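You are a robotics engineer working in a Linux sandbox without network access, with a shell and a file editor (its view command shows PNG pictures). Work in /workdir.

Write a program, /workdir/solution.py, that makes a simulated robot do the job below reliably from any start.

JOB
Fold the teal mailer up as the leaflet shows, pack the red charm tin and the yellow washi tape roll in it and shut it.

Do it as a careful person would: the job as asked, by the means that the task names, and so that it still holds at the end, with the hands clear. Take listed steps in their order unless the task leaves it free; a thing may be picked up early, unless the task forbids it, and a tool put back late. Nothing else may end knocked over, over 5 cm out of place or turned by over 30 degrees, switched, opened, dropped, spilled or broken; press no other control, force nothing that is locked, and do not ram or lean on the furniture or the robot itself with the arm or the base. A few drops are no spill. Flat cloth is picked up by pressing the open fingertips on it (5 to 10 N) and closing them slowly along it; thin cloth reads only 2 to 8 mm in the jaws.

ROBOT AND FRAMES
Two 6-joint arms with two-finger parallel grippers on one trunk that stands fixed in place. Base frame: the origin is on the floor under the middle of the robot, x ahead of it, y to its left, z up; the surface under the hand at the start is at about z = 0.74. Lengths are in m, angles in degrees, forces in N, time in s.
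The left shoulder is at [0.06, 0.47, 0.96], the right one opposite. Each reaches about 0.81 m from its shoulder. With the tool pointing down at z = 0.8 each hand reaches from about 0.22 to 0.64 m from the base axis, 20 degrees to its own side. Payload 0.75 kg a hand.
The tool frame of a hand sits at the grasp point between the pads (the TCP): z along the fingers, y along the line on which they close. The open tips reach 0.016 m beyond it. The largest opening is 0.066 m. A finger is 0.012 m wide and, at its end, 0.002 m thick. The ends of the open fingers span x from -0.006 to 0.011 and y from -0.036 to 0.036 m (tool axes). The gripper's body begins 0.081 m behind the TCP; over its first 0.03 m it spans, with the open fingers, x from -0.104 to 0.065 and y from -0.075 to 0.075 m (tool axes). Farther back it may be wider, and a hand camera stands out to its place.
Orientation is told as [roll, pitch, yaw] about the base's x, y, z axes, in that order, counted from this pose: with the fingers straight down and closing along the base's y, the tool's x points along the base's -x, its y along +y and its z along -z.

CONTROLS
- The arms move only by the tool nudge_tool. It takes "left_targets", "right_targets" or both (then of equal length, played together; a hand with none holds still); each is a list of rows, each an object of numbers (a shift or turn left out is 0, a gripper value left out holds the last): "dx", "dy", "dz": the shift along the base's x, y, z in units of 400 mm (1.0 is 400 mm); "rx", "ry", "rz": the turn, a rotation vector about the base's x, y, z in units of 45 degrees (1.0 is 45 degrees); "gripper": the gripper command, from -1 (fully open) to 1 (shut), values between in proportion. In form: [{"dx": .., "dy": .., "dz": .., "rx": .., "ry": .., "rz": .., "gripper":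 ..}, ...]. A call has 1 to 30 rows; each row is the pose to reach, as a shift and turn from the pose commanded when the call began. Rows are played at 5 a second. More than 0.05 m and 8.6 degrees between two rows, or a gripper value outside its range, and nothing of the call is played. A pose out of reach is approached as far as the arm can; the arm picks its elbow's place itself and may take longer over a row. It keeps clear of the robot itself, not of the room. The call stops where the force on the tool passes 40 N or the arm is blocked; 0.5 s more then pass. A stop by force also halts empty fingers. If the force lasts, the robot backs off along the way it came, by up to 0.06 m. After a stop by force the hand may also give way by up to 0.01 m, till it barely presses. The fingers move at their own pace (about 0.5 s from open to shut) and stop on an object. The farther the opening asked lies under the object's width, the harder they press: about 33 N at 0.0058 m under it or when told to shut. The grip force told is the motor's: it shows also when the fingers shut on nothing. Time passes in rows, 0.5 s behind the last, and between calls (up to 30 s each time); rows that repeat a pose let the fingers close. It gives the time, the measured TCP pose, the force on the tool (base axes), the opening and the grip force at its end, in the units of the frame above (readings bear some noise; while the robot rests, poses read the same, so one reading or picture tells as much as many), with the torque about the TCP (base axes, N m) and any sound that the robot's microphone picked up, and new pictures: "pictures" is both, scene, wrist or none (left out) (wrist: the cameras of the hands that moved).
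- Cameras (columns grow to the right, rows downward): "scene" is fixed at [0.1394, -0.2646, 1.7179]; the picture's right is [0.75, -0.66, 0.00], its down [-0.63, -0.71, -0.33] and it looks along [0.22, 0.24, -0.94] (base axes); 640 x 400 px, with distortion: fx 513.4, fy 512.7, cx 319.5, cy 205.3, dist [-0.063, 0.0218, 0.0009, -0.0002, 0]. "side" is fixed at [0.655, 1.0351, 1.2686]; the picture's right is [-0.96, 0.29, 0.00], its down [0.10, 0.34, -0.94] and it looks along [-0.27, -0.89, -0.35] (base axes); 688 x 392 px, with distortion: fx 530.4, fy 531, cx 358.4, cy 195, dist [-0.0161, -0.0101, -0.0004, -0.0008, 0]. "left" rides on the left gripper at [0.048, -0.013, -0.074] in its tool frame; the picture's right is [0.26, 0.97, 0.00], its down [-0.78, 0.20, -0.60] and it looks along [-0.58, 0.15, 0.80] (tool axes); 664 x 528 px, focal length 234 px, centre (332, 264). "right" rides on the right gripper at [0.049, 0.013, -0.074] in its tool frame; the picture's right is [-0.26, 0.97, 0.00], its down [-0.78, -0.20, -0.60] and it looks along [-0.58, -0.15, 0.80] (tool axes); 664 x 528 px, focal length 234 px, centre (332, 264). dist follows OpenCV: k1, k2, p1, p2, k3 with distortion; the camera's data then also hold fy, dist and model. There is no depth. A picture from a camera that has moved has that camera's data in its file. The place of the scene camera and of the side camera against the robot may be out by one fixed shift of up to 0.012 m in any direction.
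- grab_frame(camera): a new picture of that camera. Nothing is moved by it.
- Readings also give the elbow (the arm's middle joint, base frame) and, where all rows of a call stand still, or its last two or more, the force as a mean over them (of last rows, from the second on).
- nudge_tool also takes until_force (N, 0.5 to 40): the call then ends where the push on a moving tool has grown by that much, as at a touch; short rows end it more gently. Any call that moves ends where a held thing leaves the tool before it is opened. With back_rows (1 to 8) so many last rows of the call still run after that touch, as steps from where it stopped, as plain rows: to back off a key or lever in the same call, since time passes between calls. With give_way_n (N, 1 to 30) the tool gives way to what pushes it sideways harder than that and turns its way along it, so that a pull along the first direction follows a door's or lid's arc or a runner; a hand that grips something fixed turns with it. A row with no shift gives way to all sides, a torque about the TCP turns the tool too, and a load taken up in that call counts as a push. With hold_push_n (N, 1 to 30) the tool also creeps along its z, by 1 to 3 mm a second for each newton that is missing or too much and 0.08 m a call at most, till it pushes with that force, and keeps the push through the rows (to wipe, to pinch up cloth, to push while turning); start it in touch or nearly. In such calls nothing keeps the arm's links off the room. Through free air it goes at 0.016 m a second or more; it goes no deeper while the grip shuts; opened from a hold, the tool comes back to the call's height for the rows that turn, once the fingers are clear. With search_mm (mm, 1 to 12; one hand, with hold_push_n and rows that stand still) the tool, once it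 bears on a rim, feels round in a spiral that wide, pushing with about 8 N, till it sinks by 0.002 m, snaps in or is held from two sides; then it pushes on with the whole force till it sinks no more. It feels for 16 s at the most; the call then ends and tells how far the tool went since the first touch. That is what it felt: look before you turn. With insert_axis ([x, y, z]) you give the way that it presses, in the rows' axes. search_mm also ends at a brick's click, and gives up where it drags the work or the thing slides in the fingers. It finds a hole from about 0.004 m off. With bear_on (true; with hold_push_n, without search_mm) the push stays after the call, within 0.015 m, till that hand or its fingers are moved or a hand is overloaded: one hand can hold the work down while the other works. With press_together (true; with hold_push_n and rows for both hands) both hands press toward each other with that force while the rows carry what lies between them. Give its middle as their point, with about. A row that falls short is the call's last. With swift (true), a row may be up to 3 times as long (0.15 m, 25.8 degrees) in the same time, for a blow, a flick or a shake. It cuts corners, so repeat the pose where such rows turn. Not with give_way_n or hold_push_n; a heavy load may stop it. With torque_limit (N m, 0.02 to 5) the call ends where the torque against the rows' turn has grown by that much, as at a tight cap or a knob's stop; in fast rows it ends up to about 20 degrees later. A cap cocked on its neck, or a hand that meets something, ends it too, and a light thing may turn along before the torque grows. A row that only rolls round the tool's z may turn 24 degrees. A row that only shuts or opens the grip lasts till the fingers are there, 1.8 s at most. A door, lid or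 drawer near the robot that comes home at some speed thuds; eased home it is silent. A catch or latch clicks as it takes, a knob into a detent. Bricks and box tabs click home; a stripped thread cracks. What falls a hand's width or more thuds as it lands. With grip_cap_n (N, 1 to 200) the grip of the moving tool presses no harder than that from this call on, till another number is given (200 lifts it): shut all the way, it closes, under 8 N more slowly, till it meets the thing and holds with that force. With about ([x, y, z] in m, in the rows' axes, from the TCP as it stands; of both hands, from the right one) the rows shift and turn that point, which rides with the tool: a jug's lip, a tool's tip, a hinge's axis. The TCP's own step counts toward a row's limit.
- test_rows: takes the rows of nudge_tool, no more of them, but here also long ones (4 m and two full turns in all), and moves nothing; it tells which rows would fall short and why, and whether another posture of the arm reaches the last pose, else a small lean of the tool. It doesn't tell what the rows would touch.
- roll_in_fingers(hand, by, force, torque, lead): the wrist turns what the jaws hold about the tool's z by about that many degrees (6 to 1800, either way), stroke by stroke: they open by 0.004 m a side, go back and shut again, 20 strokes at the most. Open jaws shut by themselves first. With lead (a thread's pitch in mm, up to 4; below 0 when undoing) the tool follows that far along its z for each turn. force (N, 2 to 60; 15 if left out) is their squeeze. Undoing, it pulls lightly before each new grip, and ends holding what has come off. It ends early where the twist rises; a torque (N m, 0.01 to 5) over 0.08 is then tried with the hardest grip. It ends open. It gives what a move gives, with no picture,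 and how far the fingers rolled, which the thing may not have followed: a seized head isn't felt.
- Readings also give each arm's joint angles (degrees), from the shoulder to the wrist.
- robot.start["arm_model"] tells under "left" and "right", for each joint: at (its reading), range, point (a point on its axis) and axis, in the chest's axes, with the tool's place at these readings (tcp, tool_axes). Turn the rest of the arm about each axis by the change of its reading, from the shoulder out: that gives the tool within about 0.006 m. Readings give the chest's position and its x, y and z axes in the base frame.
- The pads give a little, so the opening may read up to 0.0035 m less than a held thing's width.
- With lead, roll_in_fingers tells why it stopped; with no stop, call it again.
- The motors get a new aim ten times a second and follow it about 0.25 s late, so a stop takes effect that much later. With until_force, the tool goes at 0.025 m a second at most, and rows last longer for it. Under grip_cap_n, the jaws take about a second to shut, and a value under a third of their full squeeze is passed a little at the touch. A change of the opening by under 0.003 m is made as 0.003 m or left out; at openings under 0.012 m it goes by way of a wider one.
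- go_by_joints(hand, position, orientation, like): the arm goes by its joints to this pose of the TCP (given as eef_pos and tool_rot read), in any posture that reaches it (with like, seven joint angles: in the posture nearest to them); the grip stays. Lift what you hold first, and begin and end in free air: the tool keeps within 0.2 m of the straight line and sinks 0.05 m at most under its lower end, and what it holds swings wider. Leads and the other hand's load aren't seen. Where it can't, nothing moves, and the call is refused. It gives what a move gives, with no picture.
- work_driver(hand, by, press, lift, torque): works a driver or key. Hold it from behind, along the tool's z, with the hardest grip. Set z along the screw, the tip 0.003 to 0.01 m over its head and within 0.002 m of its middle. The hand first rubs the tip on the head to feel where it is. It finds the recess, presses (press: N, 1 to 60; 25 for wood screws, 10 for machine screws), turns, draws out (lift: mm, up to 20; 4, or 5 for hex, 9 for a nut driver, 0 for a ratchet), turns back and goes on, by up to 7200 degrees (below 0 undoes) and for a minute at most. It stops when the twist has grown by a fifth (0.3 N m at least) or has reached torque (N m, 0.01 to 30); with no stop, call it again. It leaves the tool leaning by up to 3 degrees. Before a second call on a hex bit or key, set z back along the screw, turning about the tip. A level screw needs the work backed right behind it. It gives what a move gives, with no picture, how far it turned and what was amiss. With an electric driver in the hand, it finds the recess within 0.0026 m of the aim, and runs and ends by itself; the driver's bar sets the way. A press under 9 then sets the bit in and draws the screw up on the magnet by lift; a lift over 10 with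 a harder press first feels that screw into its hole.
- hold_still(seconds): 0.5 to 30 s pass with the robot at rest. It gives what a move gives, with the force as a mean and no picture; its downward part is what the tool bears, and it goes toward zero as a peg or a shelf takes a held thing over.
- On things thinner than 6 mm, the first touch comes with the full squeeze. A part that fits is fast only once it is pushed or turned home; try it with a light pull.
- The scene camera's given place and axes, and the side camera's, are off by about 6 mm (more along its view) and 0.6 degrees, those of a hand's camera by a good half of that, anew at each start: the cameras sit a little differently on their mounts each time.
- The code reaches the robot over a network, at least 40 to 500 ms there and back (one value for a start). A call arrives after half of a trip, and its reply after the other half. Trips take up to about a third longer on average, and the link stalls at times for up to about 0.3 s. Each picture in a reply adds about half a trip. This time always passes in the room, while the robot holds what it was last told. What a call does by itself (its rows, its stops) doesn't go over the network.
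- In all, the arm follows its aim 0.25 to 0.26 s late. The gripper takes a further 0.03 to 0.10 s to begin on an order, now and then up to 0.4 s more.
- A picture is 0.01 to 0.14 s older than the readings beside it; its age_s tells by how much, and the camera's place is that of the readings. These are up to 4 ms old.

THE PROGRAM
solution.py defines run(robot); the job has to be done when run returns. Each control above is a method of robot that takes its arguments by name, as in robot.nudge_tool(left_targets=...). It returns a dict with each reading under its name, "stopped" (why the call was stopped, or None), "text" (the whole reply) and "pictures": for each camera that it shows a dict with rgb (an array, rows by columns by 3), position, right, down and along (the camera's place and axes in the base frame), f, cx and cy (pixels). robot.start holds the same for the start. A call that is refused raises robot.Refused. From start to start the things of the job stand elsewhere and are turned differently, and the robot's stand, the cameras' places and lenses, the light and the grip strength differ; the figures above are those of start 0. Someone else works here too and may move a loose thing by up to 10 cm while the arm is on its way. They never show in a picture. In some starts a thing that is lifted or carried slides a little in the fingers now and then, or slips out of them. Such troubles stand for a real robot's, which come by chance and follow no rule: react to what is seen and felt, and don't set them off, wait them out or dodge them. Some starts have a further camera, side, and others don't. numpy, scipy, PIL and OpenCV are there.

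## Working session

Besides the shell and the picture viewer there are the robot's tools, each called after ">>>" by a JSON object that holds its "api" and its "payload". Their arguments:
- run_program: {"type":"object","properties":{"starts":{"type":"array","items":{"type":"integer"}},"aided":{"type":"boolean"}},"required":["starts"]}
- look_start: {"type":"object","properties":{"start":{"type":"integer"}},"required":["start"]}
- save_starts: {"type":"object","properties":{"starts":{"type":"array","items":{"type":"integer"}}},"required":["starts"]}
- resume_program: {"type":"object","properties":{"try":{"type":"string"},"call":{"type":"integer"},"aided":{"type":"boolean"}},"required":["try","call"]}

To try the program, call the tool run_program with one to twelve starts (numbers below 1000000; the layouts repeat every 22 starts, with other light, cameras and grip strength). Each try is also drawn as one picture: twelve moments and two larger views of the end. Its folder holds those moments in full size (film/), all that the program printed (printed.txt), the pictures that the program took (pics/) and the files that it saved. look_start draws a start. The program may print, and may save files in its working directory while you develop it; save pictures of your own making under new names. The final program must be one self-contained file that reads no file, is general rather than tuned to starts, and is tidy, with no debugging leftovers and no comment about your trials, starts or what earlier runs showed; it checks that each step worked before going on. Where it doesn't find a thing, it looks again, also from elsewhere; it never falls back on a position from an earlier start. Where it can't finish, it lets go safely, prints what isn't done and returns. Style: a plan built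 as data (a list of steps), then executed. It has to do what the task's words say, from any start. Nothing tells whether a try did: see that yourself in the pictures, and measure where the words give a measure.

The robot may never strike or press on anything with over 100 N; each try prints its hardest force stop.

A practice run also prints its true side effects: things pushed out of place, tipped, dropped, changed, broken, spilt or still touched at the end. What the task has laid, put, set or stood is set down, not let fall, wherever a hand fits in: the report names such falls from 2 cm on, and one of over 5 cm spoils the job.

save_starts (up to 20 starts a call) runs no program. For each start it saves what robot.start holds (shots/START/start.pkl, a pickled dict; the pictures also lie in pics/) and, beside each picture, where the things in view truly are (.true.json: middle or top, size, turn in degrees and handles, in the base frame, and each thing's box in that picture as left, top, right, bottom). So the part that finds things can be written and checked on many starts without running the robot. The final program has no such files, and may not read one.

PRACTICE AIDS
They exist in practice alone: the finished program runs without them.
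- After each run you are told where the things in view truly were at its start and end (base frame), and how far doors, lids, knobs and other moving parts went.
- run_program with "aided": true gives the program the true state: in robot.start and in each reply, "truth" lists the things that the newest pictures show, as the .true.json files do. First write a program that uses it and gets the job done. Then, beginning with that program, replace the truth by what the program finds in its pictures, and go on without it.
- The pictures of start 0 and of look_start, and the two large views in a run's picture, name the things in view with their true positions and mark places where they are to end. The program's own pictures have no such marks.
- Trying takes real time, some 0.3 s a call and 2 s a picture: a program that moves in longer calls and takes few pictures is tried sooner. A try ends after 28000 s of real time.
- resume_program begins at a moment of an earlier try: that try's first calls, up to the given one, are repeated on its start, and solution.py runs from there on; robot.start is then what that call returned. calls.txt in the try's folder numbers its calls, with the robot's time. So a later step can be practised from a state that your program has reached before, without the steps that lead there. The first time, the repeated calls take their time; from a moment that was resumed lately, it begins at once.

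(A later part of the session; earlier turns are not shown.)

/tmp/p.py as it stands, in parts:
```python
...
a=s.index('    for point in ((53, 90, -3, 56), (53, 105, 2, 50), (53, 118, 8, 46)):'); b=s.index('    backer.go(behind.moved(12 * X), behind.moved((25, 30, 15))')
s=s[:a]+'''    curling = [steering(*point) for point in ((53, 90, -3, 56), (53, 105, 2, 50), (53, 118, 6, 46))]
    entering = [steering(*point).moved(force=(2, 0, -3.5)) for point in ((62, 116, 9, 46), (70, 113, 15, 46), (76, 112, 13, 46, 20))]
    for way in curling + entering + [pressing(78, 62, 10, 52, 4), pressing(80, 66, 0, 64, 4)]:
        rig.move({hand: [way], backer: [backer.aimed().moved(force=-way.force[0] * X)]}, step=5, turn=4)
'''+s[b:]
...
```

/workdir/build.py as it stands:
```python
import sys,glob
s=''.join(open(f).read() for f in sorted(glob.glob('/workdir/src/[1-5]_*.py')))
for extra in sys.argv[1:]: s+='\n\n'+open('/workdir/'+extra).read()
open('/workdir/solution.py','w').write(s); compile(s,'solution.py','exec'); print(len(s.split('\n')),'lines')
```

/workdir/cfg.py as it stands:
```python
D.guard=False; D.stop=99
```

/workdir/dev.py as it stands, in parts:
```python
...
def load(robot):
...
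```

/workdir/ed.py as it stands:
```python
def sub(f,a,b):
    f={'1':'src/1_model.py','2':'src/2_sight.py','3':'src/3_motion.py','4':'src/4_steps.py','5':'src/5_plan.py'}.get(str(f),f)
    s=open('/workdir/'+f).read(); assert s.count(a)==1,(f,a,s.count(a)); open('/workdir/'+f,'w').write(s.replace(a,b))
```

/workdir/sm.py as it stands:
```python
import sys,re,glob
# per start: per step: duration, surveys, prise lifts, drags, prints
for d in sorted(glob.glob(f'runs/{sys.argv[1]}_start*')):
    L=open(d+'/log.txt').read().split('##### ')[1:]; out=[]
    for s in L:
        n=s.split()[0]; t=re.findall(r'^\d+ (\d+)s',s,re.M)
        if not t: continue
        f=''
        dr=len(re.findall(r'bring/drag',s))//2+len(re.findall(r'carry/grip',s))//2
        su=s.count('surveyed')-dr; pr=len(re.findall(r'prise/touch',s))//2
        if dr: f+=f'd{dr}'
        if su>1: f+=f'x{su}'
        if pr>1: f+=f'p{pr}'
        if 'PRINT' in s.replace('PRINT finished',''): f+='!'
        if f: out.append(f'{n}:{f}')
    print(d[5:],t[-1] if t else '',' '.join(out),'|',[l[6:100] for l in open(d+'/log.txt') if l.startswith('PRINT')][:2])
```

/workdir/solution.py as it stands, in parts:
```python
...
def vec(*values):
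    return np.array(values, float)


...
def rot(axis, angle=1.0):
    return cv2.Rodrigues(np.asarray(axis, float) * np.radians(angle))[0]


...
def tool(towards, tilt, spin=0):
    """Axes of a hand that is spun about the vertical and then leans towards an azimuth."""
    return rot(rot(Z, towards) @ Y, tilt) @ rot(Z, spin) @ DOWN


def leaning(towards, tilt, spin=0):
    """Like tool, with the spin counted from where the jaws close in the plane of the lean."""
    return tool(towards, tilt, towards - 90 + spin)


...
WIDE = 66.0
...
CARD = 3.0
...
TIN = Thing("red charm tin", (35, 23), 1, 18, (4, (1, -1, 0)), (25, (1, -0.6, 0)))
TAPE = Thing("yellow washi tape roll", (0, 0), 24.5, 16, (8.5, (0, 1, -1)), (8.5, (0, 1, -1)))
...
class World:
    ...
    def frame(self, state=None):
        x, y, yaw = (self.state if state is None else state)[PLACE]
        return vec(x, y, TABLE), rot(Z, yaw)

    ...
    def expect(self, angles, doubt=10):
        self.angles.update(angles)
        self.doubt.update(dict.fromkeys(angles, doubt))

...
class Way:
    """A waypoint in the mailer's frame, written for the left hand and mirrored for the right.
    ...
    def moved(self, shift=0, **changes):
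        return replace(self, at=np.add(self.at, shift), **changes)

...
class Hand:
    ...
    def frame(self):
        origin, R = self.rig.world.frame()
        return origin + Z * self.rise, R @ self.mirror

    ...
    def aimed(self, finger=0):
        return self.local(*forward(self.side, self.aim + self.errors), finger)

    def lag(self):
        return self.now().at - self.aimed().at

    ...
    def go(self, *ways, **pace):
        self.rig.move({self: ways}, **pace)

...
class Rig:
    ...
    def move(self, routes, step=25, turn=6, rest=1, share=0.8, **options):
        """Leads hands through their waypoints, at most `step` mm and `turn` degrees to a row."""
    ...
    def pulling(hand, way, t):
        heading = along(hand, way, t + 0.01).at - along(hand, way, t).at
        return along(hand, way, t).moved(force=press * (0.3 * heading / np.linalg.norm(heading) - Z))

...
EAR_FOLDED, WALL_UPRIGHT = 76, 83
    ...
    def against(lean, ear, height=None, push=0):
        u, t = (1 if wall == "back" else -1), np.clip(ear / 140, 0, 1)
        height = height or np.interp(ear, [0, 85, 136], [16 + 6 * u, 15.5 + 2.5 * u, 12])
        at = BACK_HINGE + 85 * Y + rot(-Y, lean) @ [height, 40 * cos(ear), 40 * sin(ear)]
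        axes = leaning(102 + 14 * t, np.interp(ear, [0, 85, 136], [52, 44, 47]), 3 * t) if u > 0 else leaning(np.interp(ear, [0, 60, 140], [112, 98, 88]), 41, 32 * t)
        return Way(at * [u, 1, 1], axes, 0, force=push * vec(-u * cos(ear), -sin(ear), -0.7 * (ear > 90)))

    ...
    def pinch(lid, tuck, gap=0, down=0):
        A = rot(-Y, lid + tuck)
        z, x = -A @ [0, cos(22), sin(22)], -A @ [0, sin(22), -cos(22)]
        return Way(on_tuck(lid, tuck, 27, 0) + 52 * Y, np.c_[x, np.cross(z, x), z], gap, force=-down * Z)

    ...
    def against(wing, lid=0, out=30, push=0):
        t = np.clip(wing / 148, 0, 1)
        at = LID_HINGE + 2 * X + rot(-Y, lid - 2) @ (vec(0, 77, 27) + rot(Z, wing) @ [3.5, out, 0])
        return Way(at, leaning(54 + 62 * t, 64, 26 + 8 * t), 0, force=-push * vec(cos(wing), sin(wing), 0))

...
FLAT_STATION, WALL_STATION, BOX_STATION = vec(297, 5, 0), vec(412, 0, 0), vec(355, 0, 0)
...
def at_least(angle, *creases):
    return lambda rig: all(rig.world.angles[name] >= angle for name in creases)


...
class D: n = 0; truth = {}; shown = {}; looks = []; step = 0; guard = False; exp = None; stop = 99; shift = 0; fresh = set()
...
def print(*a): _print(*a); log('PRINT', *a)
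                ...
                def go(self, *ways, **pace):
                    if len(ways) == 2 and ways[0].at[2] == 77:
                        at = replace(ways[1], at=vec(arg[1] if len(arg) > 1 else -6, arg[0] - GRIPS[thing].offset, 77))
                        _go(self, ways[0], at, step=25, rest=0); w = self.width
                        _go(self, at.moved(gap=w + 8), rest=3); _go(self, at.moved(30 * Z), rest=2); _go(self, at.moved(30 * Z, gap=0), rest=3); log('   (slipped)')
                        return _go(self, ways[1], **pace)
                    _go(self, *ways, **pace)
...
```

>>> {"api": "run_program", "payload": {"starts": [120,121,122,123,124,125], "aided": true}}

```text
start 120: the program ran to its end; ended at 1176 s after 664 calls; force stops 0; side effects: charm tin was dropped, not set down; washi roll was dropped, not set down; red charm tin was let fall 5 cm into its place; yellow washi tape roll was let fall 7 cm into its place; picture: runs/085_start120/film.png
truly, at the start (base frame, m): teal mailer middle [0.367, 0.106, 0.741], turned -78.0 degrees; red charm tin middle [0.417, -0.236, 0.749], turned -77.0 degrees; teal mailer inside top [0.37, 0.107, 0.743], turned -78.0 degrees; yellow washi tape roll middle [0.453, 0.436, 0.748], turned -82.0 degrees; teal mailer left inner wall middle [0.328, 0.285, 0.741], turned to 0.0 degrees (shut 90.0, open 0.0); teal mailer left wall top middle [0.335, 0.253, 0.741], turned to 0.0 degrees (shut 90.0, open 0.0); teal mailer left outer wall middle [0.342, 0.221, 0.741], turned to -0.0 degrees (shut 90.0, open 0.0); teal mailer left back ear middle [0.426, 0.231, 0.741], turned to 0.0 degrees (shut 90.0, open 0.0); teal mailer left front ear middle [0.261, 0.195, 0.741], turned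 to -0.0 degrees (shut 90.0, open 0.0); teal mailer left lid wing middle [0.513, 0.239, 0.741], turned to 0.0 degrees (shut 90.0, open 0.0); teal mailer back wall middle [0.451, 0.124, 0.741], turned to -0.0 degrees (shut 90.0, open 0.0); teal mailer front wall middle [0.283, 0.088, 0.741], turned to 0.0 degrees (shut 90.0, open 0.0); teal mailer lid middle [0.533, 0.142, 0.741], turned to -0.0 degrees (shut 90.0, open 0.0); teal mailer right front ear middle [0.307, -0.019, 0.741], turned to -0.0 degrees (shut 90.0, open 0.0); teal mailer right wall top middle [0.399, -0.041, 0.741], turned to 0.0 degrees (shut 90.0, open 0.0); teal mailer right outer wall middle [0.392, -0.009, 0.741], turned to -0.0 degrees (shut 90.0, open 0.0)
truly, at the end (base frame, m): teal mailer middle [0.343, -0.004, 0.741], turned -88.0 degrees; red charm tin middle [0.349, -0.027, 0.752], turned 3.0 degrees; teal mailer inside top [0.347, -0.003, 0.743], turned -88.0 degrees; yellow washi tape roll middle [0.347, 0.035, 0.751], turned -54.0 degrees; teal mailer right wall top middle [0.346, -0.089, 0.8], turned to 92.0 degrees (shut 90.0, open 0.0); teal mailer left wall top middle [0.34, 0.082, 0.801], turned to 89.6 degrees (shut 90.0, open 0.0); teal mailer right outer wall middle [0.347, -0.092, 0.771], turned to 89.5 degrees (shut 90.0, open 0.0); teal mailer right front ear middle [0.315, -0.09, 0.77], turned to 89.5 degrees (shut 90.0, open 0.0); teal mailer right inner wall middle [0.346, -0.085, 0.771], turned to 87.3 degrees (shut 90.0, open 0.0); teal mailer right lid wing middle [0.347, -0.08, 0.777], turned to 92.1 degrees (shut 90.0, open 0.0); teal mailer left outer wall middle [0.34, 0.085, 0.771], turned to 89.5 degrees (shut 90.0, open 0.0); teal mailer right back ear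 middle [0.378, -0.088, 0.769], turned to 89.5 degrees (shut 90.0, open 0.0); teal mailer left inner wall middle [0.341, 0.078, 0.772], turned to 89.7 degrees (shut 90.0, open 0.0); teal mailer left front ear middle [0.309, 0.08, 0.77], turned to 89.5 degrees (shut 90.0, open 0.0); teal mailer left back ear middle [0.371, 0.083, 0.769], turned to 89.5 degrees (shut 90.0, open 0.0); teal mailer left lid wing middle [0.341, 0.072, 0.777], turned to 93.8 degrees (shut 90.0, open 0.0)
truly, parts that move: teal mailer left inner wall turns from 90 (shut) to 0 (open) degrees: 0 at the start, 0 to 108.6 on the way, 89.7 at the end; teal mailer left wall top turns from 90 (shut) to 0 (open) degrees: 0 at the start, -0.6 to 97.4 on the way, 89.6 at the end; teal mailer left outer wall turns from 90 (shut) to 0 (open) degrees: -0 at the start, -0.1 to 91.5 on the way, 89.5 at the end; teal mailer left back ear turns from 90 (shut) to 0 (open) degrees: 0 at the start, -21.2 to 148.5 on the way, 89.5 at the end; teal mailer left front ear turns from 90 (shut) to 0 (open) degrees: -0 at the start, -44 to 160.4 on the way, 89.5 at the end; teal mailer left lid wing turns from 90 (shut) to 0 (open) degrees: 0 at the start, 0 to 160.6 on the way, 93.8 at the end; teal mailer back wall turns from 90 (shut) to 0 (open) degrees: -0 at the start, -0 to 145.4 on the way, 90.9 at the end; teal mailer front wall turns from 90 (shut) to 0 (open) degrees: 0 at the start, 0 to 150.7 on the way, 89.4 at the end
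pack the red charm tin: the mailer has been moved
pack the red charm tin: the red charm tin is not in the fingers as it should be
pack the yellow washi tape roll: the mailer has been moved
pack the yellow washi tape roll: the yellow washi tape roll is not in the fingers as it should be
finished

start 121: the program ran to its end; ended at 911 s after 564 calls; force stops 0; side effects: yellow washi tape roll was let fall 2 cm into its place; picture: runs/085_start121/film.png
truly, at the start (base frame, m): teal mailer middle [0.306, -0.002, 0.741], turned -63.0 degrees; red charm tin middle [0.401, -0.335, 0.749], turned -73.0 degrees; teal mailer inside top [0.31, 0.0, 0.743], turned -63.0 degrees; yellow washi tape roll middle [0.399, 0.307, 0.748], turned -106.0 degrees; teal mailer right inner wall middle [0.39, -0.165, 0.741], turned to 0.0 degrees (shut 90.0, open 0.0); teal mailer right wall top middle [0.375, -0.136, 0.741], turned to 0.0 degrees (shut 90.0, open 0.0); teal mailer right outer wall middle [0.36, -0.107, 0.741], turned to -0.0 degrees (shut 90.0, open 0.0); teal mailer right front ear middle [0.281, -0.138, 0.741], turned to -0.0 degrees (shut 90.0, open 0.0); teal mailer right back ear middle [0.432, -0.061, 0.741], turned to 0.0 degrees (shut 90.0, open 0.0); teal mailer front wall middle [0.23, -0.041, 0.741], turned to 0.0 degrees (shut 90.0, open 0.0); teal mailer right lid wing middle [0.504, -0.012, 0.741], turned to 0.0 degrees (shut 90.0, open 0.0); teal mailer back wall middle [0.383, 0.037, 0.741], turned to -0.0 degrees (shut 90.0, open 0.0); teal mailer left outer wall middle [0.253, 0.103, 0.741], turned to -0.0 degrees (shut 90.0, open 0.0); teal mailer left wall top middle [0.238, 0.132, 0.741], turned to 0.0 degrees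 (shut 90.0, open 0.0); teal mailer left inner wall middle [0.223, 0.161, 0.741], turned to 0.0 degrees (shut 90.0, open 0.0); teal mailer left back ear middle [0.332, 0.134, 0.741], turned to 0.0 degrees (shut 90.0, open 0.0)
truly, at the end (base frame, m): teal mailer middle [0.344, -0.015, 0.741], turned -89.0 degrees; red charm tin middle [0.347, -0.035, 0.752], turned -6.0 degrees; teal mailer inside top [0.348, -0.015, 0.743], turned -89.0 degrees; yellow washi tape roll middle [0.342, 0.087, 0.764], turned -178.0 degrees; teal mailer right lid wing middle [0.404, -0.112, 0.856], turned to -0.8 degrees (shut 90.0, open 0.0); teal mailer right wall top middle [0.345, -0.1, 0.8], turned to 91.8 degrees (shut 90.0, open 0.0); teal mailer left lid wing middle [0.4, 0.085, 0.856], turned to 1.2 degrees (shut 90.0, open 0.0); teal mailer right outer wall middle [0.345, -0.103, 0.771], turned to 89.5 degrees (shut 90.0, open 0.0); teal mailer right front ear middle [0.313, -0.1, 0.77], turned to 89.5 degrees (shut 90.0, open 0.0); teal mailer left wall top middle [0.343, 0.071, 0.8], turned to 92.6 degrees (shut 90.0, open 0.0); teal mailer right inner wall middle [0.345, -0.096, 0.771], turned to 87.5 degrees (shut 90.0, open 0.0); teal mailer right back ear middle [0.377, -0.099, 0.77], turned to 89.5 degrees (shut 90.0, open 0.0); teal mailer left outer wall middle [0.343, 0.074, 0.771], turned to 89.5 degrees (shut 90.0, open 0.0); teal mailer left front ear middle [0.311, 0.07, 0.77], turned to 89.5 degrees (shut 90.0, open 0.0); teal mailer left inner wall middle [0.343, 0.067, 0.771], turned to 86.8 degrees (shut 90.0, open 0.0); teal mailer left back ear middle [0.375, 0.071, 0.77], turned to 89.5 degrees (shut 90.0, open 0.0)
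truly, parts that move: teal mailer right inner wall turns from 90 (shut) to 0 (open) degrees: 0 at the start, 0 to 108.6 on the way, 87.5 at the end; teal mailer right wall top turns from 90 (shut) to 0 (open) degrees: 0 at the start, -0.5 to 99.4 on the way, 91.8 at the end; teal mailer right outer wall turns from 90 (shut) to 0 (open) degrees: -0 at the start, -0.1 to 90.5 on the way, 89.5 at the end; teal mailer right front ear turns from 90 (shut) to 0 (open) degrees: -0 at the start, -41 to 161.6 on the way, 89.5 at the end; teal mailer right back ear turns from 90 (shut) to 0 (open) degrees: 0 at the start, -23.2 to 151.1 on the way, 89.5 at the end; teal mailer front wall turns from 90 (shut) to 0 (open) degrees: 0 at the start, 0 to 150 on the way, 89.4 at the end; teal mailer right lid wing turns from 90 (shut) to 0 (open) degrees: 0 at the start, -0.8 to 0 on the way, -0.8 at the end; teal mailer back wall turns from 90 (shut) to 0 (open) degrees: -0 at the start, -0 to 145.7 on the way, 89.4 at the end
pack the red charm tin: the red charm tin is not in the fingers as it should be
pack the yellow washi tape roll: the yellow washi tape roll is not in the fingers as it should be
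pack the yellow washi tape roll: the yellow washi tape roll is nowhere to be seen
pack the yellow washi tape roll: the yellow washi tape roll is nowhere to be seen
pack the yellow washi tape roll: the yellow washi tape roll is nowhere to be seen
Not done: pack the yellow washi tape roll

start 122: the program ran to its end; ended at 1155 s after 587 calls; force stops 0; side effects: none; picture: runs/085_start122/film.png
truly, at the start (base frame, m): teal mailer middle [0.35, -0.04, 0.741], turned -82.0 degrees; red charm tin middle [0.463, -0.404, 0.749], turned -70.0 degrees; teal mailer inside top [0.354, -0.04, 0.743], turned -82.0 degrees; yellow washi tape roll middle [0.433, 0.264, 0.748], turned -112.0 degrees; teal mailer right inner wall middle [0.376, -0.222, 0.741], turned to 0.0 degrees (shut 90.0, open 0.0); teal mailer right wall top middle [0.371, -0.19, 0.741], turned to 0.0 degrees (shut 90.0, open 0.0); teal mailer left outer wall middle [0.333, 0.076, 0.741], turned to -0.0 degrees (shut 90.0, open 0.0); teal mailer left wall top middle [0.329, 0.109, 0.741], turned to 0.0 degrees (shut 90.0, open 0.0); teal mailer left back ear middle [0.418, 0.08, 0.741], turned to 0.0 degrees (shut 90.0, open 0.0); teal mailer left inner wall middle [0.324, 0.141, 0.741], turned to 0.0 degrees (shut 90.0, open 0.0); teal mailer left front ear middle [0.251, 0.057, 0.741], turned to -0.0 degrees (shut 90.0, open 0.0); teal mailer right back ear middle [0.449, -0.137, 0.741], turned to 0.0 degrees (shut 90.0, open 0.0); teal mailer right outer wall middle [0.367, -0.157, 0.741], turned to -0.0 degrees (shut 90.0, open 0.0); teal mailer back wall middle [0.435, -0.028, 0.741], turned to -0.0 degrees (shut 90.0, open 0.0); teal mailer front wall middle [0.265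, -0.052, 0.741], turned to 0.0 degrees (shut 90.0, open 0.0); teal mailer left lid wing middle [0.506, 0.081, 0.741], turned to 0.0 degrees (shut 90.0, open 0.0)
truly, at the end (base frame, m): teal mailer middle [0.342, -0.004, 0.741], turned -89.0 degrees; red charm tin middle [0.348, -0.036, 0.752], turned 4.0 degrees; teal mailer inside top [0.346, -0.004, 0.743], turned -89.0 degrees; yellow washi tape roll middle [0.343, 0.028, 0.751], turned -102.0 degrees; teal mailer right wall top middle [0.344, -0.089, 0.8], turned to 92.9 degrees (shut 90.0, open 0.0); teal mailer left wall top middle [0.341, 0.081, 0.801], turned to 90.2 degrees (shut 90.0, open 0.0); teal mailer right outer wall middle [0.344, -0.092, 0.771], turned to 89.5 degrees (shut 90.0, open 0.0); teal mailer right front ear middle [0.312, -0.09, 0.77], turned to 89.5 degrees (shut 90.0, open 0.0); teal mailer left outer wall middle [0.341, 0.085, 0.771], turned to 89.5 degrees (shut 90.0, open 0.0); teal mailer right inner wall middle [0.344, -0.085, 0.771], turned to 86.4 degrees (shut 90.0, open 0.0); teal mailer right lid wing middle [0.345, -0.08, 0.777], turned to 93.0 degrees (shut 90.0, open 0.0); teal mailer right back ear middle [0.375, -0.088, 0.769], turned to 89.5 degrees (shut 90.0, open 0.0); teal mailer left inner wall middle [0.341, 0.077, 0.771], turned to 89.1 degrees (shut 90.0, open 0.0); teal mailer left front ear middle [0.309, 0.081, 0.77], turned to 89.5 degrees (shut 90.0, open 0.0); teal mailer left back ear middle [0.372, 0.082, 0.769], turned to 89.5 degrees (shut 90.0, open 0.0); teal mailer left lid wing middle [0.341, 0.072, 0.777], turned to 94.2 degrees (shut 90.0, open 0.0)
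truly, parts that move: teal mailer right inner wall turns from 90 (shut) to 0 (open) degrees: 0 at the start, 0 to 109.9 on the way, 86.4 at the end; teal mailer right wall top turns from 90 (shut) to 0 (open) degrees: 0 at the start, -0.5 to 99.6 on the way, 92.9 at the end; teal mailer left outer wall turns from 90 (shut) to 0 (open) degrees: -0 at the start, -0.1 to 91 on the way, 89.5 at the end; teal mailer left wall top turns from 90 (shut) to 0 (open) degrees: 0 at the start, -0.5 to 98 on the way, 90.2 at the end; teal mailer left back ear turns from 90 (shut) to 0 (open) degrees: 0 at the start, -21.3 to 148.5 on the way, 89.5 at the end; teal mailer left inner wall turns from 90 (shut) to 0 (open) degrees: 0 at the start, 0 to 108.9 on the way, 89.1 at the end; teal mailer left front ear turns from 90 (shut) to 0 (open) degrees: -0 at the start, -35.6 to 161.9 on the way, 89.5 at the end; teal mailer right back ear turns from 90 (shut) to 0 (open) degrees: 0 at the start, -22.9 to 148.6 on the way, 89.5 at the end
pack the red charm tin: the red charm tin is not in the fingers as it should be
pack the yellow washi tape roll: the yellow washi tape roll is not in the fingers as it should be
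finished

start 123: the program ran to its end; ended at 1323 s after 644 calls; force stops 0; side effects: none; picture: runs/085_start123/film.png
truly, at the start (base frame, m): teal mailer middle [0.254, -0.015, 0.741], turned -82.0 degrees; red charm tin middle [0.33, -0.334, 0.749], turned -64.0 degrees; teal mailer inside top [0.258, -0.015, 0.743], turned -82.0 degrees; yellow washi tape roll middle [0.33, 0.298, 0.748], turned -88.0 degrees; teal mailer right back ear middle [0.354, -0.112, 0.741], turned to 0.0 degrees (shut 90.0, open 0.0); teal mailer right inner wall middle [0.28, -0.196, 0.741], turned to 0.0 degrees (shut 90.0, open 0.0); teal mailer right wall top middle [0.276, -0.164, 0.741], turned to 0.0 degrees (shut 90.0, open 0.0); teal mailer right lid wing middle [0.438, -0.088, 0.741], turned to 0.0 degrees (shut 90.0, open 0.0); teal mailer right outer wall middle [0.271, -0.132, 0.741], turned to -0.0 degrees (shut 90.0, open 0.0); teal mailer left back ear middle [0.322, 0.106, 0.741], turned to 0.0 degrees (shut 90.0, open 0.0); teal mailer left lid wing middle [0.409, 0.107, 0.741], turned to 0.0 degrees (shut 90.0, open 0.0); teal mailer left outer wall middle [0.237, 0.102, 0.741], turned to -0.0 degrees (shut 90.0, open 0.0); teal mailer left wall top middle [0.232, 0.134, 0.741], turned to 0.0 degrees (shut 90.0, open 0.0); teal mailer left inner wall middle [0.228, 0.166, 0.741], turned to 0.0 degrees (shut 90.0, open 0.0); teal mailer back wall middle [0.339, -0.003, 0.741], turned to -0.0 degrees (shut 90.0, open 0.0); teal mailer lid middle [0.423, 0.009, 0.741], turned to -0.0 degrees (shut 90.0, open 0.0)
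truly, at the end (base frame, m): teal mailer middle [0.355, -0.006, 0.741], turned -87.0 degrees; red charm tin middle [0.362, -0.031, 0.752], turned -176.0 degrees; teal mailer inside top [0.359, -0.006, 0.743], turned -87.0 degrees; yellow washi tape roll middle [0.352, 0.03, 0.751], turned 108.0 degrees; teal mailer right wall top middle [0.359, -0.091, 0.8], turned to 90.9 degrees (shut 90.0, open 0.0); teal mailer left wall top middle [0.351, 0.079, 0.801], turned to 90.3 degrees (shut 90.0, open 0.0); teal mailer right outer wall middle [0.36, -0.095, 0.771], turned to 89.5 degrees (shut 90.0, open 0.0); teal mailer right front ear middle [0.328, -0.093, 0.77], turned to 89.5 degrees (shut 90.0, open 0.0); teal mailer right inner wall middle [0.359, -0.088, 0.771], turned to 88.4 degrees (shut 90.0, open 0.0); teal mailer right lid wing middle [0.359, -0.081, 0.777], turned to 94.3 degrees (shut 90.0, open 0.0); teal mailer left outer wall middle [0.351, 0.082, 0.771], turned to 89.5 degrees (shut 90.0, open 0.0); teal mailer right back ear middle [0.39, -0.09, 0.769], turned to 89.5 degrees (shut 90.0, open 0.0); teal mailer left inner wall middle [0.351, 0.075, 0.771], turned to 89.0 degrees (shut 90.0, open 0.0); teal mailer left front ear middle [0.319, 0.077, 0.77], turned to 89.5 degrees (shut 90.0, open 0.0); teal mailer left back ear middle [0.382, 0.08, 0.769], turned to 89.5 degrees (shut 90.0, open 0.0); teal mailer left lid wing middle [0.352, 0.07, 0.777], turned to 92.9 degrees (shut 90.0, open 0.0)
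truly, parts that move: teal mailer right back ear turns from 90 (shut) to 0 (open) degrees: 0 at the start, -25.1 to 148.6 on the way, 89.5 at the end; teal mailer right inner wall turns from 90 (shut) to 0 (open) degrees: 0 at the start, 0 to 105.6 on the way, 88.4 at the end; teal mailer right wall top turns from 90 (shut) to 0 (open) degrees: 0 at the start, -0.6 to 98.3 on the way, 90.9 at the end; teal mailer right lid wing turns from 90 (shut) to 0 (open) degrees: 0 at the start, 0 to 160.9 on the way, 94.3 at the end; teal mailer right outer wall turns from 90 (shut) to 0 (open) degrees: -0 at the start, -0.1 to 90.6 on the way, 89.5 at the end; teal mailer left back ear turns from 90 (shut) to 0 (open) degrees: 0 at the start, -22.5 to 144 on the way, 89.5 at the end; teal mailer left lid wing turns from 90 (shut) to 0 (open) degrees: 0 at the start, 0 to 158.2 on the way, 92.9 at the end; teal mailer left outer wall turns from 90 (shut) to 0 (open) degrees: -0 at the start, -0.1 to 90.7 on the way, 89.5 at the end
pack the red charm tin: the mailer has been moved
pack the yellow washi tape roll: the mailer has been moved
finished

start 124: the program ran to its end; ended at 963 s after 531 calls; force stops 0; side effects: charm tin was dropped, not set down; washi roll was dropped, not set down; red charm tin was let fall 7 cm into its place; yellow washi tape roll was let fall 6 cm into its place; picture: runs/085_start124/film.png
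truly, at the start (base frame, m): teal mailer middle [0.339, 0.015, 0.741], turned -92.0 degrees; red charm tin middle [0.441, -0.289, 0.749], turned -128.0 degrees; teal mailer inside top [0.343, 0.015, 0.743], turned -92.0 degrees; yellow washi tape roll middle [0.452, 0.327, 0.748], turned -77.0 degrees; teal mailer right outer wall middle [0.335, -0.103, 0.741], turned to -0.0 degrees (shut 90.0, open 0.0); teal mailer right wall top middle [0.334, -0.136, 0.741], turned to 0.0 degrees (shut 90.0, open 0.0); teal mailer right inner wall middle [0.333, -0.168, 0.741], turned to 0.0 degrees (shut 90.0, open 0.0); teal mailer right back ear middle [0.42, -0.098, 0.741], turned to 0.0 degrees (shut 90.0, open 0.0); teal mailer right front ear middle [0.25, -0.092, 0.741], turned to -0.0 degrees (shut 90.0, open 0.0); teal mailer left wall top middle [0.344, 0.165, 0.741], turned to 0.0 degrees (shut 90.0, open 0.0); teal mailer left inner wall middle [0.345, 0.198, 0.741], turned to 0.0 degrees (shut 90.0, open 0.0); teal mailer left outer wall middle [0.343, 0.133, 0.741], turned to -0.0 degrees (shut 90.0, open 0.0); teal mailer back wall middle [0.425, 0.012, 0.741], turned to -0.0 degrees (shut 90.0, open 0.0); teal mailer front wall middle [0.253, 0.018, 0.741], turned to 0.0 degrees (shut 90.0, open 0.0); teal mailer left front ear middle [0.258, 0.127, 0.741], turned to -0.0 degrees (shut 90.0, open 0.0); teal mailer right lid wing middle [0.507, -0.09, 0.741], turned to 0.0 degrees (shut 90.0, open 0.0)
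truly, at the end (base frame, m): teal mailer middle [0.349, -0.001, 0.741], turned -89.0 degrees; red charm tin middle [0.341, -0.028, 0.752], turned 0.0 degrees; teal mailer inside top [0.353, -0.001, 0.743], turned -89.0 degrees; yellow washi tape roll middle [0.349, 0.032, 0.751], turned -78.0 degrees; teal mailer left wall top middle [0.347, 0.084, 0.8], turned to 92.8 degrees (shut 90.0, open 0.0); teal mailer right wall top middle [0.351, -0.086, 0.8], turned to 92.2 degrees (shut 90.0, open 0.0); teal mailer left outer wall middle [0.347, 0.087, 0.771], turned to 89.5 degrees (shut 90.0, open 0.0); teal mailer right outer wall middle [0.351, -0.09, 0.771], turned to 89.5 degrees (shut 90.0, open 0.0); teal mailer left inner wall middle [0.347, 0.08, 0.771], turned to 86.5 degrees (shut 90.0, open 0.0); teal mailer left front ear middle [0.315, 0.083, 0.77], turned to 89.5 degrees (shut 90.0, open 0.0); teal mailer right front ear middle [0.319, -0.087, 0.77], turned to 89.5 degrees (shut 90.0, open 0.0); teal mailer left lid wing middle [0.348, 0.075, 0.777], turned to 92.1 degrees (shut 90.0, open 0.0); teal mailer left back ear middle [0.378, 0.085, 0.769], turned to 89.5 degrees (shut 90.0, open 0.0); teal mailer right inner wall middle [0.351, -0.082, 0.771], turned to 87.1 degrees (shut 90.0, open 0.0); teal mailer right lid wing middle [0.351, -0.077, 0.777], turned to 92.3 degrees (shut 90.0, open 0.0); teal mailer right back ear middle [0.382, -0.086, 0.769], turned to 89.5 degrees (shut 90.0, open 0.0)
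truly, parts that move: teal mailer right outer wall turns from 90 (shut) to 0 (open) degrees: -0 at the start, -0.1 to 90.5 on the way, 89.5 at the end; teal mailer right wall top turns from 90 (shut) to 0 (open) degrees: 0 at the start, -0.6 to 99.6 on the way, 92.2 at the end; teal mailer right inner wall turns from 90 (shut) to 0 (open) degrees: 0 at the start, 0 to 110.4 on the way, 87.1 at the end; teal mailer right back ear turns from 90 (shut) to 0 (open) degrees: 0 at the start, -23.9 to 147.3 on the way, 89.5 at the end; teal mailer right front ear turns from 90 (shut) to 0 (open) degrees: -0 at the start, -34.8 to 158.7 on the way, 89.5 at the end; teal mailer left wall top turns from 90 (shut) to 0 (open) degrees: 0 at the start, -0.6 to 98.8 on the way, 92.8 at the end; teal mailer left inner wall turns from 90 (shut) to 0 (open) degrees: 0 at the start, 0 to 110.5 on the way, 86.5 at the end; teal mailer left outer wall turns from 90 (shut) to 0 (open) degrees: -0 at the start, -0.1 to 90.8 on the way, 89.5 at the end
pack the red charm tin: the red charm tin is not in the fingers as it should be
pack the yellow washi tape roll: the yellow washi tape roll is not in the fingers as it should be
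finished

start 125: the program ran to its end; ended at 910 s after 603 calls; force stops 0; side effects: charm tin was dropped, not set down; washi roll was dropped, not set down; red charm tin was let fall 7 cm into its place; yellow washi tape roll was let fall 5 cm into its place; picture: runs/085_start125/film.png
truly, at the start (base frame, m): teal mailer middle [0.265, -0.03, 0.741], turned -78.0 degrees; red charm tin middle [0.351, -0.346, 0.749], turned -56.0 degrees; teal mailer inside top [0.269, -0.029, 0.743], turned -78.0 degrees; yellow washi tape roll middle [0.336, 0.278, 0.748], turned -79.0 degrees; teal mailer left back ear middle [0.326, 0.094, 0.741], turned to 0.0 degrees (shut 90.0, open 0.0); teal mailer right inner wall middle [0.302, -0.21, 0.741], turned to 0.0 degrees (shut 90.0, open 0.0); teal mailer right wall top middle [0.295, -0.178, 0.741], turned to 0.0 degrees (shut 90.0, open 0.0); teal mailer left lid wing middle [0.413, 0.101, 0.741], turned to 0.0 degrees (shut 90.0, open 0.0); teal mailer right back ear middle [0.37, -0.121, 0.741], turned to 0.0 degrees (shut 90.0, open 0.0); teal mailer left wall top middle [0.235, 0.118, 0.741], turned to 0.0 degrees (shut 90.0, open 0.0); teal mailer left outer wall middle [0.241, 0.086, 0.741], turned to -0.0 degrees (shut 90.0, open 0.0); teal mailer right outer wall middle [0.289, -0.146, 0.741], turned to -0.0 degrees (shut 90.0, open 0.0); teal mailer left inner wall middle [0.228, 0.149, 0.741], turned to 0.0 degrees (shut 90.0, open 0.0); teal mailer right lid wing middle [0.453, -0.093, 0.741], turned to 0.0 degrees (shut 90.0, open 0.0); teal mailer back wall middle [0.349, -0.013, 0.741], turned to -0.0 degrees (shut 90.0, open 0.0); teal mailer lid middle [0.432, 0.004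, 0.741], turned to -0.0 degrees (shut 90.0, open 0.0)
truly, at the end (base frame, m): teal mailer middle [0.35, -0.006, 0.741], turned -91.0 degrees; red charm tin middle [0.341, -0.024, 0.752], turned 1.0 degrees; teal mailer inside top [0.354, -0.006, 0.743], turned -91.0 degrees; yellow washi tape roll middle [0.342, 0.054, 0.768], turned 0.0 degrees; teal mailer right lid wing middle [0.406, -0.105, 0.856], turned to -0.1 degrees (shut 90.0, open 0.0); teal mailer left lid wing middle [0.409, 0.092, 0.856], turned to 1.2 degrees (shut 90.0, open 0.0); teal mailer right wall top middle [0.349, -0.091, 0.8], turned to 93.1 degrees (shut 90.0, open 0.0); teal mailer left wall top middle [0.351, 0.079, 0.8], turned to 92.0 degrees (shut 90.0, open 0.0); teal mailer right outer wall middle [0.348, -0.094, 0.771], turned to 89.5 degrees (shut 90.0, open 0.0); teal mailer left outer wall middle [0.351, 0.083, 0.771], turned to 89.5 degrees (shut 90.0, open 0.0); teal mailer left front ear middle [0.319, 0.08, 0.77], turned to 89.5 degrees (shut 90.0, open 0.0); teal mailer right front ear middle [0.317, -0.09, 0.77], turned to 89.5 degrees (shut 90.0, open 0.0); teal mailer right inner wall middle [0.349, -0.087, 0.771], turned to 86.2 degrees (shut 90.0, open 0.0); teal mailer left inner wall middle [0.351, 0.076, 0.771], turned to 87.3 degrees (shut 90.0, open 0.0); teal mailer right back ear middle [0.38, -0.091, 0.77], turned to 89.5 degrees (shut 90.0, open 0.0); teal mailer left back ear middle [0.383, 0.079, 0.77], turned to 89.5 degrees (shut 90.0, open 0.0)
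truly, parts that move: teal mailer left back ear turns from 90 (shut) to 0 (open) degrees: 0 at the start, -20.9 to 149.7 on the way, 89.5 at the end; teal mailer right inner wall turns from 90 (shut) to 0 (open) degrees: 0 at the start, 0 to 109 on the way, 86.2 at the end; teal mailer right wall top turns from 90 (shut) to 0 (open) degrees: 0 at the start, -0.6 to 99.5 on the way, 93.1 at the end; teal mailer left lid wing turns from 90 (shut) to 0 (open) degrees: 0 at the start, 0 to 12.6 on the way, 1.2 at the end; teal mailer right back ear turns from 90 (shut) to 0 (open) degrees: 0 at the start, -22.5 to 148.7 on the way, 89.5 at the end; teal mailer left wall top turns from 90 (shut) to 0 (open) degrees: 0 at the start, -0.5 to 98.5 on the way, 92 at the end; teal mailer left outer wall turns from 90 (shut) to 0 (open) degrees: -0 at the start, -0.1 to 90.9 on the way, 89.5 at the end; teal mailer right outer wall turns from 90 (shut) to 0 (open) degrees: -0 at the start, -0.1 to 90.5 on the way, 89.5 at the end
pack the red charm tin: the red charm tin is not in the fingers as it should be
pack the yellow washi tape roll: the yellow washi tape roll is not in the fingers as it should be
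pack the yellow washi tape roll: the yellow washi tape roll is nowhere to be seen
pack the yellow washi tape roll: the yellow washi tape roll is nowhere to be seen
pack the yellow washi tape roll: the yellow washi tape roll is nowhere to be seen
pack the yellow washi tape roll: the yellow washi tape roll is nowhere to be seen
Not done: pack the yellow washi tape roll
```

```bash
cd /workdir; rm -rf src_085; cp -r src src_085; python3 sm.py 085 | cut -c1-150; grep -A14 "look skipped" runs/085_start120/log.txt | sed -e 's/carry_out\///; s/  */ /g' | cut -c1-110 | sed -n '1,19p'; grep -h "slide" runs/085_start12[025]/log.txt | sed -e 's/carry_out\///; s/  */ /g' | cut -c1-90 | grep -v jump | head -20
```

```text
085_start120  4:d3 6:d1 13:d3x3! 14:d2x3! | ['pack the red charm tin: the mailer has been moved\n', 'pack the red charm tin: the red charm tin is not 
085_start121 911 4:d1 6:d1 13:d1x3! 14:x4! | ['pack the red charm tin: the red charm tin is not in the fingers as it should be\n', 'pack the yellow wa
085_start122  4:d1 6:d1 12:d1 13:d1x3! 14:x3! | ['pack the red charm tin: the red charm tin is not in the fingers as it should be\n', 'pack the yellow
085_start123  4:d1 6:d1 8:d1 13:d3x2! 14:d2x2! | ['pack the red charm tin: the mailer has been moved\n', 'pack the yellow washi tape roll: the mailer 
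085_start124  4:d1 6:d1 13:d1! 14:x2! | ['pack the red charm tin: the red charm tin is not in the fingers as it should be\n', 'pack the yellow washi t
085_start125 910 4:d1 6:d1 11:d1 13:d1! 14:x4! | ['pack the red charm tin: the red charm tin is not in the fingers as it should be\n', 'pack the yello
 (look skipped)
415 750s put/put_in r:e(-2,-1,0) w47 7N | -2,61,0 | 
 (look skipped)
416 753s put/put_in r:e(-1,1,-2) w47 7N | -2,61,0 | 
 (look skipped)
417 753s put/put_in r:e(-1,-4,12) w47 18N | -2,61,0 | oR=90 
419 LOOK sl 354,57,0 err [0.9, -3.9, -0.1] ag [0.78, 0.79] 0.8s Lid=4(-0)
PRINT pack the red charm tin: the mailer has been moved
420 755s withdraw left | -1,4,0 | 
421 758s withdraw l:e(0,1,-2) w66 6N | -1,4,0 | 
422 759s withdraw l:e(0,0,0) w66 7N | -1,4,0 | 
423 763s withdraw/put_back r:e(1,0,0) w47 7N | 0,4,0 | 
424 766s withdraw/put_back r:e(-1,1,3) w47 14N | 0,4,0 | 
425 766s withdraw right | 0,4,0 | 
426 769s withdraw r:e(-2,0,0) w59 7N | 0,4,0 | 
427 770s withdraw r:e(-1,-2,0) w59 7N | 0,4,0 | 
428 771s stand_off/jump left | 0,4,0 | 
429 773s stand_off/jump right | 0,4,0 | 
430 774s stand_off/grip r:e(-1,-1,0) w66 2N | 0,4,0 | 
486 861s pack/slide r:e(0,1,1) w0 9N | 0,2,0 | 
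487 864s pack/slide r:e(1,1,1) w0 15N | 0,2,0 | 
488 869s slide/leave_box r:e(0,-1,0) w0 9N | 0,2,0 | 
574 999s pack/slide l:e(1,0,2) w0 10N | -1,2,0 | 
575 1001s pack/slide l:e(6,2,4) w0 13N | -1,2,0 | 
576 1006s slide/leave_box l:e(1,0,0) w0 10N | -1,2,0 | 
403 807s pack/slide r:e(-1,0,0) w0 8N | -8,0,0 | 
404 813s pack/slide r:e(0,0,1) w0 8N | -8,0,0 | 
405 816s slide/leave_box r:e(-1,0,-1) w0 6N | -8,0,0 | 
469 916s pack/slide l:e(0,0,0) w0 7N | -8,-2,0 | 
470 923s pack/slide l:e(1,-7,6) w0 8N | -8,-2,0 | 
471 925s slide/leave_box l:e(0,0,1) w0 6N | -8,-2,0 | 
```

```bash
cd /workdir && python3 build.py && python3 - <<'EOF'
import ast,re,collections
s=open('solution.py').read(); t=ast.parse(s)
words=collections.Counter(re.findall(r'[A-Za-z_]\w*',s))
defs=set()
for n in ast.walk(t):
    if isinstance(n,(ast.FunctionDef,ast.ClassDef)): defs.add(n.name)
    if isinstance(n,ast.alias): defs.add((n.asname or n.name).split('.')[0])
    if isinstance(n,ast.Name) and isinstance(n.ctx,ast.Store): defs.add(n.id)
    if isinstance(n,ast.Attribute) and isinstance(n.ctx,ast.Store): defs.add(n.attr)
print('once only:',[d for d in defs if words[d]==1])
for f in ast.walk(t):
    if isinstance(f,ast.FunctionDef):
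        loads={n.id for n in ast.walk(f) if isinstance(n,ast.Name) and isinstance(n.ctx,ast.Load)}
        st={n.id for n in ast.walk(f) if isinstance(n,ast.Name) and isinstance(n.ctx,ast.Store)}|{a.arg for a in f.args.args}
        if st-loads-{'_','self'}: print(f.name,st-loads-{'_','self'})
print('long',[(i+1,len(l)) for i,l in enumerate(s.split('\n')) if len(l)>140])
print([l for l in s.split('\n') if '#' in l and not l.startswith('# ---')])
print(len(re.findall(r'\n\n\n\n',s)))
EOF
sed -n '/^def fold_ear(/,/^def fold_ears/p' solution.py; sed -n '/^Grip = /,/^def find(/p;/^def put_back/,/^# ---/p' solution.py
```

```text
1541 lines
once only: []
long [(831, 144), (940, 145), (941, 146), (1095, 166), (1104, 144), (1304, 141), (1322, 150), (1376, 154), (1503, 145)]
[]
0
def fold_ear(hand, wall):
    """Sweeps an ear far inwards with the shut fingers, low down by its root."""
    def against(lean, ear, height=None, push=0):
        u, t = (1 if wall == "back" else -1), np.clip(ear / 140, 0, 1)
        height = height or np.interp(ear, [0, 85, 136], [16 + 6 * u, 15.5 + 2.5 * u, 12])
        at = BACK_HINGE + 85 * Y + rot(-Y, lean) @ [height, 40 * cos(ear), 40 * sin(ear)]
        axes = leaning(102 + 14 * t, np.interp(ear, [0, 85, 136], [52, 44, 47]), 3 * t) if u > 0 else leaning(np.interp(ear, [0, 60, 140], [112, 98, 88]), 41, 32 * t)
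        return Way(at * [u, 1, 1], axes, 0, force=push * vec(-u * cos(ear), -sin(ear), -0.7 * (ear > 90)))

    lean, start = hand.rig.world.angles[wall], hand.rig.world.angles[f"{hand.side} {wall} ear"] - 35
    way = against(lean, min(start, 30))
    way = way.moved(-12 * X * (wall == "front"))
    hand.jump(way.moved((0, 55, 36)))
    hand.rig.look(hand.side, slip=3)
    hand.go(way.moved((0, 30, 10)), way, step=12, rest=0)
    hand.go(*(against(min(lean + ear / 10, 87), ear, push=0.5 + ear / 79) for ear in (0, 30, 60, 85, 110, 140) if ear > min(start, 30)), step=9)
    hand.rig.wait(4)
    hand.go(against(85, 100, 12), against(85, 60, 16), against(85, 60, 16).moved((0, 45, 36)), step=12, rest=0)
    hand.rig.world.expect({f"{hand.side} {wall} ear": 86})


def fold_ears(hand):
def put_back(hand):
    """Takes what is carried to the parking place, over the walls where they are near, and lowers it."""
    way = hand.aimed()
    height = 78 if way.at[1] < 130 else way.at[2]
    with suppress(Failed):
        hand.go(way.moved((height - way.at[2]) * Z), replace(way, at=hand.fixed(vec(*PARKING[:2], height), DOWN).at))
    with suppress(Failed):
        hand.shift((5 - hand.aimed().at[2]) * Z, step=10, rest=2)


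def withdraw(rig):
    """Sets down what is carried, lets go, and backs both hands out along their fingers."""
    for hand in sorted(rig.hands.values(), key=lambda hand: hand.bearing):
        if hand.carrying:
            put_back(hand)
        with suppress(Failed):
            hand.swing(hand.joints)
        way = hand.now()
        loose = way.moved(12 * Z) if hand.bearing else way.moved(gap=min(hand.width + 12, WIDE))
        hand.bearing, hand.carrying = 0, False
        if way.at[1] < 200 or way.at[2] < 100:
            clear = loose.backed(70)
            aside = clear.moved(np.maximum(vec(-np.inf, 210, 120) - clear.at, 0))
            for ways in ([loose, loose, clear], [aside]):
                with suppress(Failed):
                    hand.go(*ways, step=15)


# ---------------------------------------------------------------- bringing the mailer within reach
Grip = namedtuple("Grip", "offset open width slide poke press")
LIKE = 0.56
PLACES_IN_BOX = {TIN: vec(4, -22, CARD), TAPE: vec(4, 33, CARD)}
GRIPS = {TIN: Grip(0, WIDE, 48, 0, TIN.height, 5), TAPE: Grip(20, 26, 9, 10, 6, 0)}
PARKING = vec(370, 355, 5)


def find(rig, thing):
```

```bash
cd /workdir && awk 'length>140{print NR": "$0}' solution.py
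```

```text
831:     return rot(-Y, np.interp(tilt, [0, 10, 20, 30, 45], [22, 21, 16, 10, 0])) @ tool(90, tilt, np.interp(tilt, [8, 20, 35, 45], [0, 22, 22, 0]))
940:     rig.move({hand: [hand.aimed().moved(force=-press * Z)] + [pulling(hand, hand.aimed(), t) for t in shares] for hand in ways}, step=12, rest=2)
941:     rig.move({hand: [hand.aimed().moved(hand.lag() * [-0.8, -0.8, 0], force=hand.frame()[1].T @ hand.load[:3])] for hand in ways}, step=6, rest=2)
1095:         axes = leaning(102 + 14 * t, np.interp(ear, [0, 85, 136], [52, 44, 47]), 3 * t) if u > 0 else leaning(np.interp(ear, [0, 60, 140], [112, 98, 88]), 41, 32 * t)
1104:     hand.go(*(against(min(lean + ear / 10, 87), ear, push=0.5 + ear / 79) for ear in (0, 30, 60, 85, 110, 140) if ear > min(start, 30)), step=9)
1304:     for leg in ([beside], [beside.moved(62 * Z), way.moved((-8, 0, 69))], [way.moved((-5, 0, 46))], [way.moved(15 * Z)], [way.moved(7 * Z)]):
1322:     start, goal = (Way(hand.mirror @ at + 6 * heading + grip.poke * Z, tool(180, 12 + 0.4 * np.clip(at[0], -25, 25), 180), 0) for at in (start, goal))
1376:     hand.go(*(pinch(lid, tuck, 0, down) for lid, tuck, down in ((7, 30, 1), (5, 60, 4), (0, 90, 7), (-4, 112, 8)) if tuck > world.angles["tuck"]), turn=5)
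1503:     Step("straighten the walls", by("left", straighten_walls), at_least(WALL_UPRIGHT, "front", "back"), WALL_STATION, {"front": 87, "back": 86}),
```

```bash
cd /workdir && python3 dry.py 0 > v/before.txt 2>&1; cat > e54.py <<'EOF'
from ed import sub
sub(4,'''    return rot(-Y, np.interp(tilt, [0, 10, 20, 30, 45], [22, 21, 16, 10, 0])) @ tool(90, tilt, np.interp(tilt, [8, 20, 35, 45], [0, 22, 22, 0]))
''','''    lean, spin = np.interp(tilt, [0, 10, 20, 30, 45], [22, 21, 16, 10, 0]), np.interp(tilt, [8, 20, 35, 45], [0, 22, 22, 0])
    return rot(-Y, lean) @ tool(90, tilt, spin)
''')
sub(4,'''    rig.move({hand: [hand.aimed().moved(force=-press * Z)] + [pulling(hand, hand.aimed(), t) for t in shares] for hand in ways}, step=12, rest=2)
    rig.move({hand: [hand.aimed().moved(hand.lag() * [-0.8, -0.8, 0], force=hand.frame()[1].T @ hand.load[:3])] for hand in ways}, step=6, rest=2)
''','''    rig.move({hand: [hand.aimed().moved(force=-press * Z)] + [pulling(hand, hand.aimed(), t) for t in shares]
              for hand in ways}, step=12, rest=2)
    rig.move({hand: [hand.aimed().moved(hand.lag() * [-0.8, -0.8, 0], force=hand.frame()[1].T @ hand.load[:3])]
              for hand in ways}, step=6, rest=2)
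''')
sub(4,'''        axes = leaning(102 + 14 * t, np.interp(ear, [0, 85, 136], [52, 44, 47]), 3 * t) if u > 0 else leaning(np.interp(ear, [0, 60, 140], [112, 98, 88]), 41, 32 * t)
''','''        if wall == "back":
            axes = leaning(102 + 14 * t, np.interp(ear, [0, 85, 136], [52, 44, 47]), 3 * t)
        else:
            axes = leaning(np.interp(ear, [0, 60, 140], [112, 98, 88]), 41, 32 * t)
''')
sub(4,'''    lean, start = hand.rig.world.angles[wall], hand.rig.world.angles[f"{hand.side} {wall} ear"] - 35
    way = against(lean, min(start, 30))
    way = way.moved(-12 * X * (wall == "front"))
''','''    crease = f"{hand.side} {wall} ear"
    lean, start = hand.rig.world.angles[wall], min(hand.rig.world.angles[crease] - 35, 30)
    way = against(lean, start).moved(-12 * X * (wall == "front"))
''')
sub(4,'''for ear in (0, 30, 60, 85, 110, 140) if ear > min(start, 30)), step=9)''','''for ear in (0, 30, 60, 85, 110, 140) if ear > start), step=9)''')
sub(4,'''    hand.rig.world.expect({f"{hand.side} {wall} ear": 86})''','''    hand.rig.world.expect({crease: 86})''')
sub(4,'''    for leg in ([beside], [beside.moved(62 * Z), way.moved((-8, 0, 69))], [way.moved((-5, 0, 46))], [way.moved(15 * Z)], [way.moved(7 * Z)]):
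''','''    over, inside = way.moved((-8, 0, 69)), way.moved((-5, 0, 46))
    for leg in ([beside], [beside.moved(62 * Z), over], [inside], [way.moved(15 * Z)], [way.moved(7 * Z)]):
''')
sub(4,'''    hand, grip = rig.hands["left" if goal[1] > 0 else "right"], GRIPS[thing]
    heading = hand.mirror @ (goal - start) / np.linalg.norm(goal - start)
    start, goal = (Way(hand.mirror @ at + 6 * heading + grip.poke * Z, tool(180, 12 + 0.4 * np.clip(at[0], -25, 25), 180), 0) for at in (start, goal))
''','''    def poking(at):
        return Way(hand.mirror @ at + 6 * heading + grip.poke * Z, tool(180, 12 + 0.4 * np.clip(at[0], -25, 25), 180), 0)

    hand, grip = rig.hands["left" if goal[1] > 0 else "right"], GRIPS[thing]
    heading = hand.mirror @ (goal - start) / np.linalg.norm(goal - start)
    start, goal = poking(start), poking(goal)
''')
sub(4,'''    hand.go(*(pinch(lid, tuck, 0, down) for lid, tuck, down in ((7, 30, 1), (5, 60, 4), (0, 90, 7), (-4, 112, 8)) if tuck > world.angles["tuck"]), turn=5)
''','''    arc = ((7, 30, 1), (5, 60, 4), (0, 90, 7), (-4, 112, 8))
    hand.go(*(pinch(lid, tuck, 0, down) for lid, tuck, down in arc if tuck > world.angles["tuck"]), turn=5)
''')
sub(5,'''at_least(WALL_UPRIGHT, "front", "back"), WALL_STATION, {"front": 87, "back": 86}),''','''at_least(WALL_UPRIGHT, "front", "back"), WALL_STATION,
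         {"front": 87, "back": 86}),''')
sub(4,'''Grip = namedtuple("Grip", "offset open width slide poke press")
LIKE = 0.56
PLACES_IN_BOX = {TIN: vec(4, -22, CARD), TAPE: vec(4, 33, CARD)}
GRIPS = {TIN: Grip(0, WIDE, 48, 0, TIN.height, 5), TAPE: Grip(20, 26, 9, 10, 6, 0)}
PARKING = vec(370, 355, 5)
''','''@dataclass
class Grip:
    """The jaws open to `open` and shut on `width`, `offset` from the thing's middle; in the box it is slid its
    last `slide`. To draw it along, a fingertip bears with `press` at the height `poke`."""
    offset: float
    open: float
    width: float
    slide: float
    poke: float
    press: float


GRIPS = {TIN: Grip(0, WIDE, 48, 0, TIN.height, 5), TAPE: Grip(20, 26, 9, 10, 6, 0)}
PLACES_IN_BOX = {TIN: vec(4, -22, CARD), TAPE: vec(4, 33, CARD)}
LIKE = 0.56
''')
sub(4,'''OVER_BOX = tool(180, 12, 180)
''','''OVER_BOX = tool(180, 12, 180)
PARKING = vec(370, 355, 5)
''')
EOF
python3 e54.py && python3 dry.py 0 > v/after.txt 2>&1; diff v/before.txt v/after.txt && tail -1 v/after.txt; python3 build.py dev.py cfg.py && python3 smoke.py 1 2>&1 | tail -3; python3 build.py; rm -rf src_086; cp -r src src_086; awk 'length>140' solution.py | wc -l
```

```text
970.7544099186892
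1664 lines
raise the front wall: the front would not come off the table
roll the left side wall in: the left inner would not come off the table
finished
1564 lines
0
```

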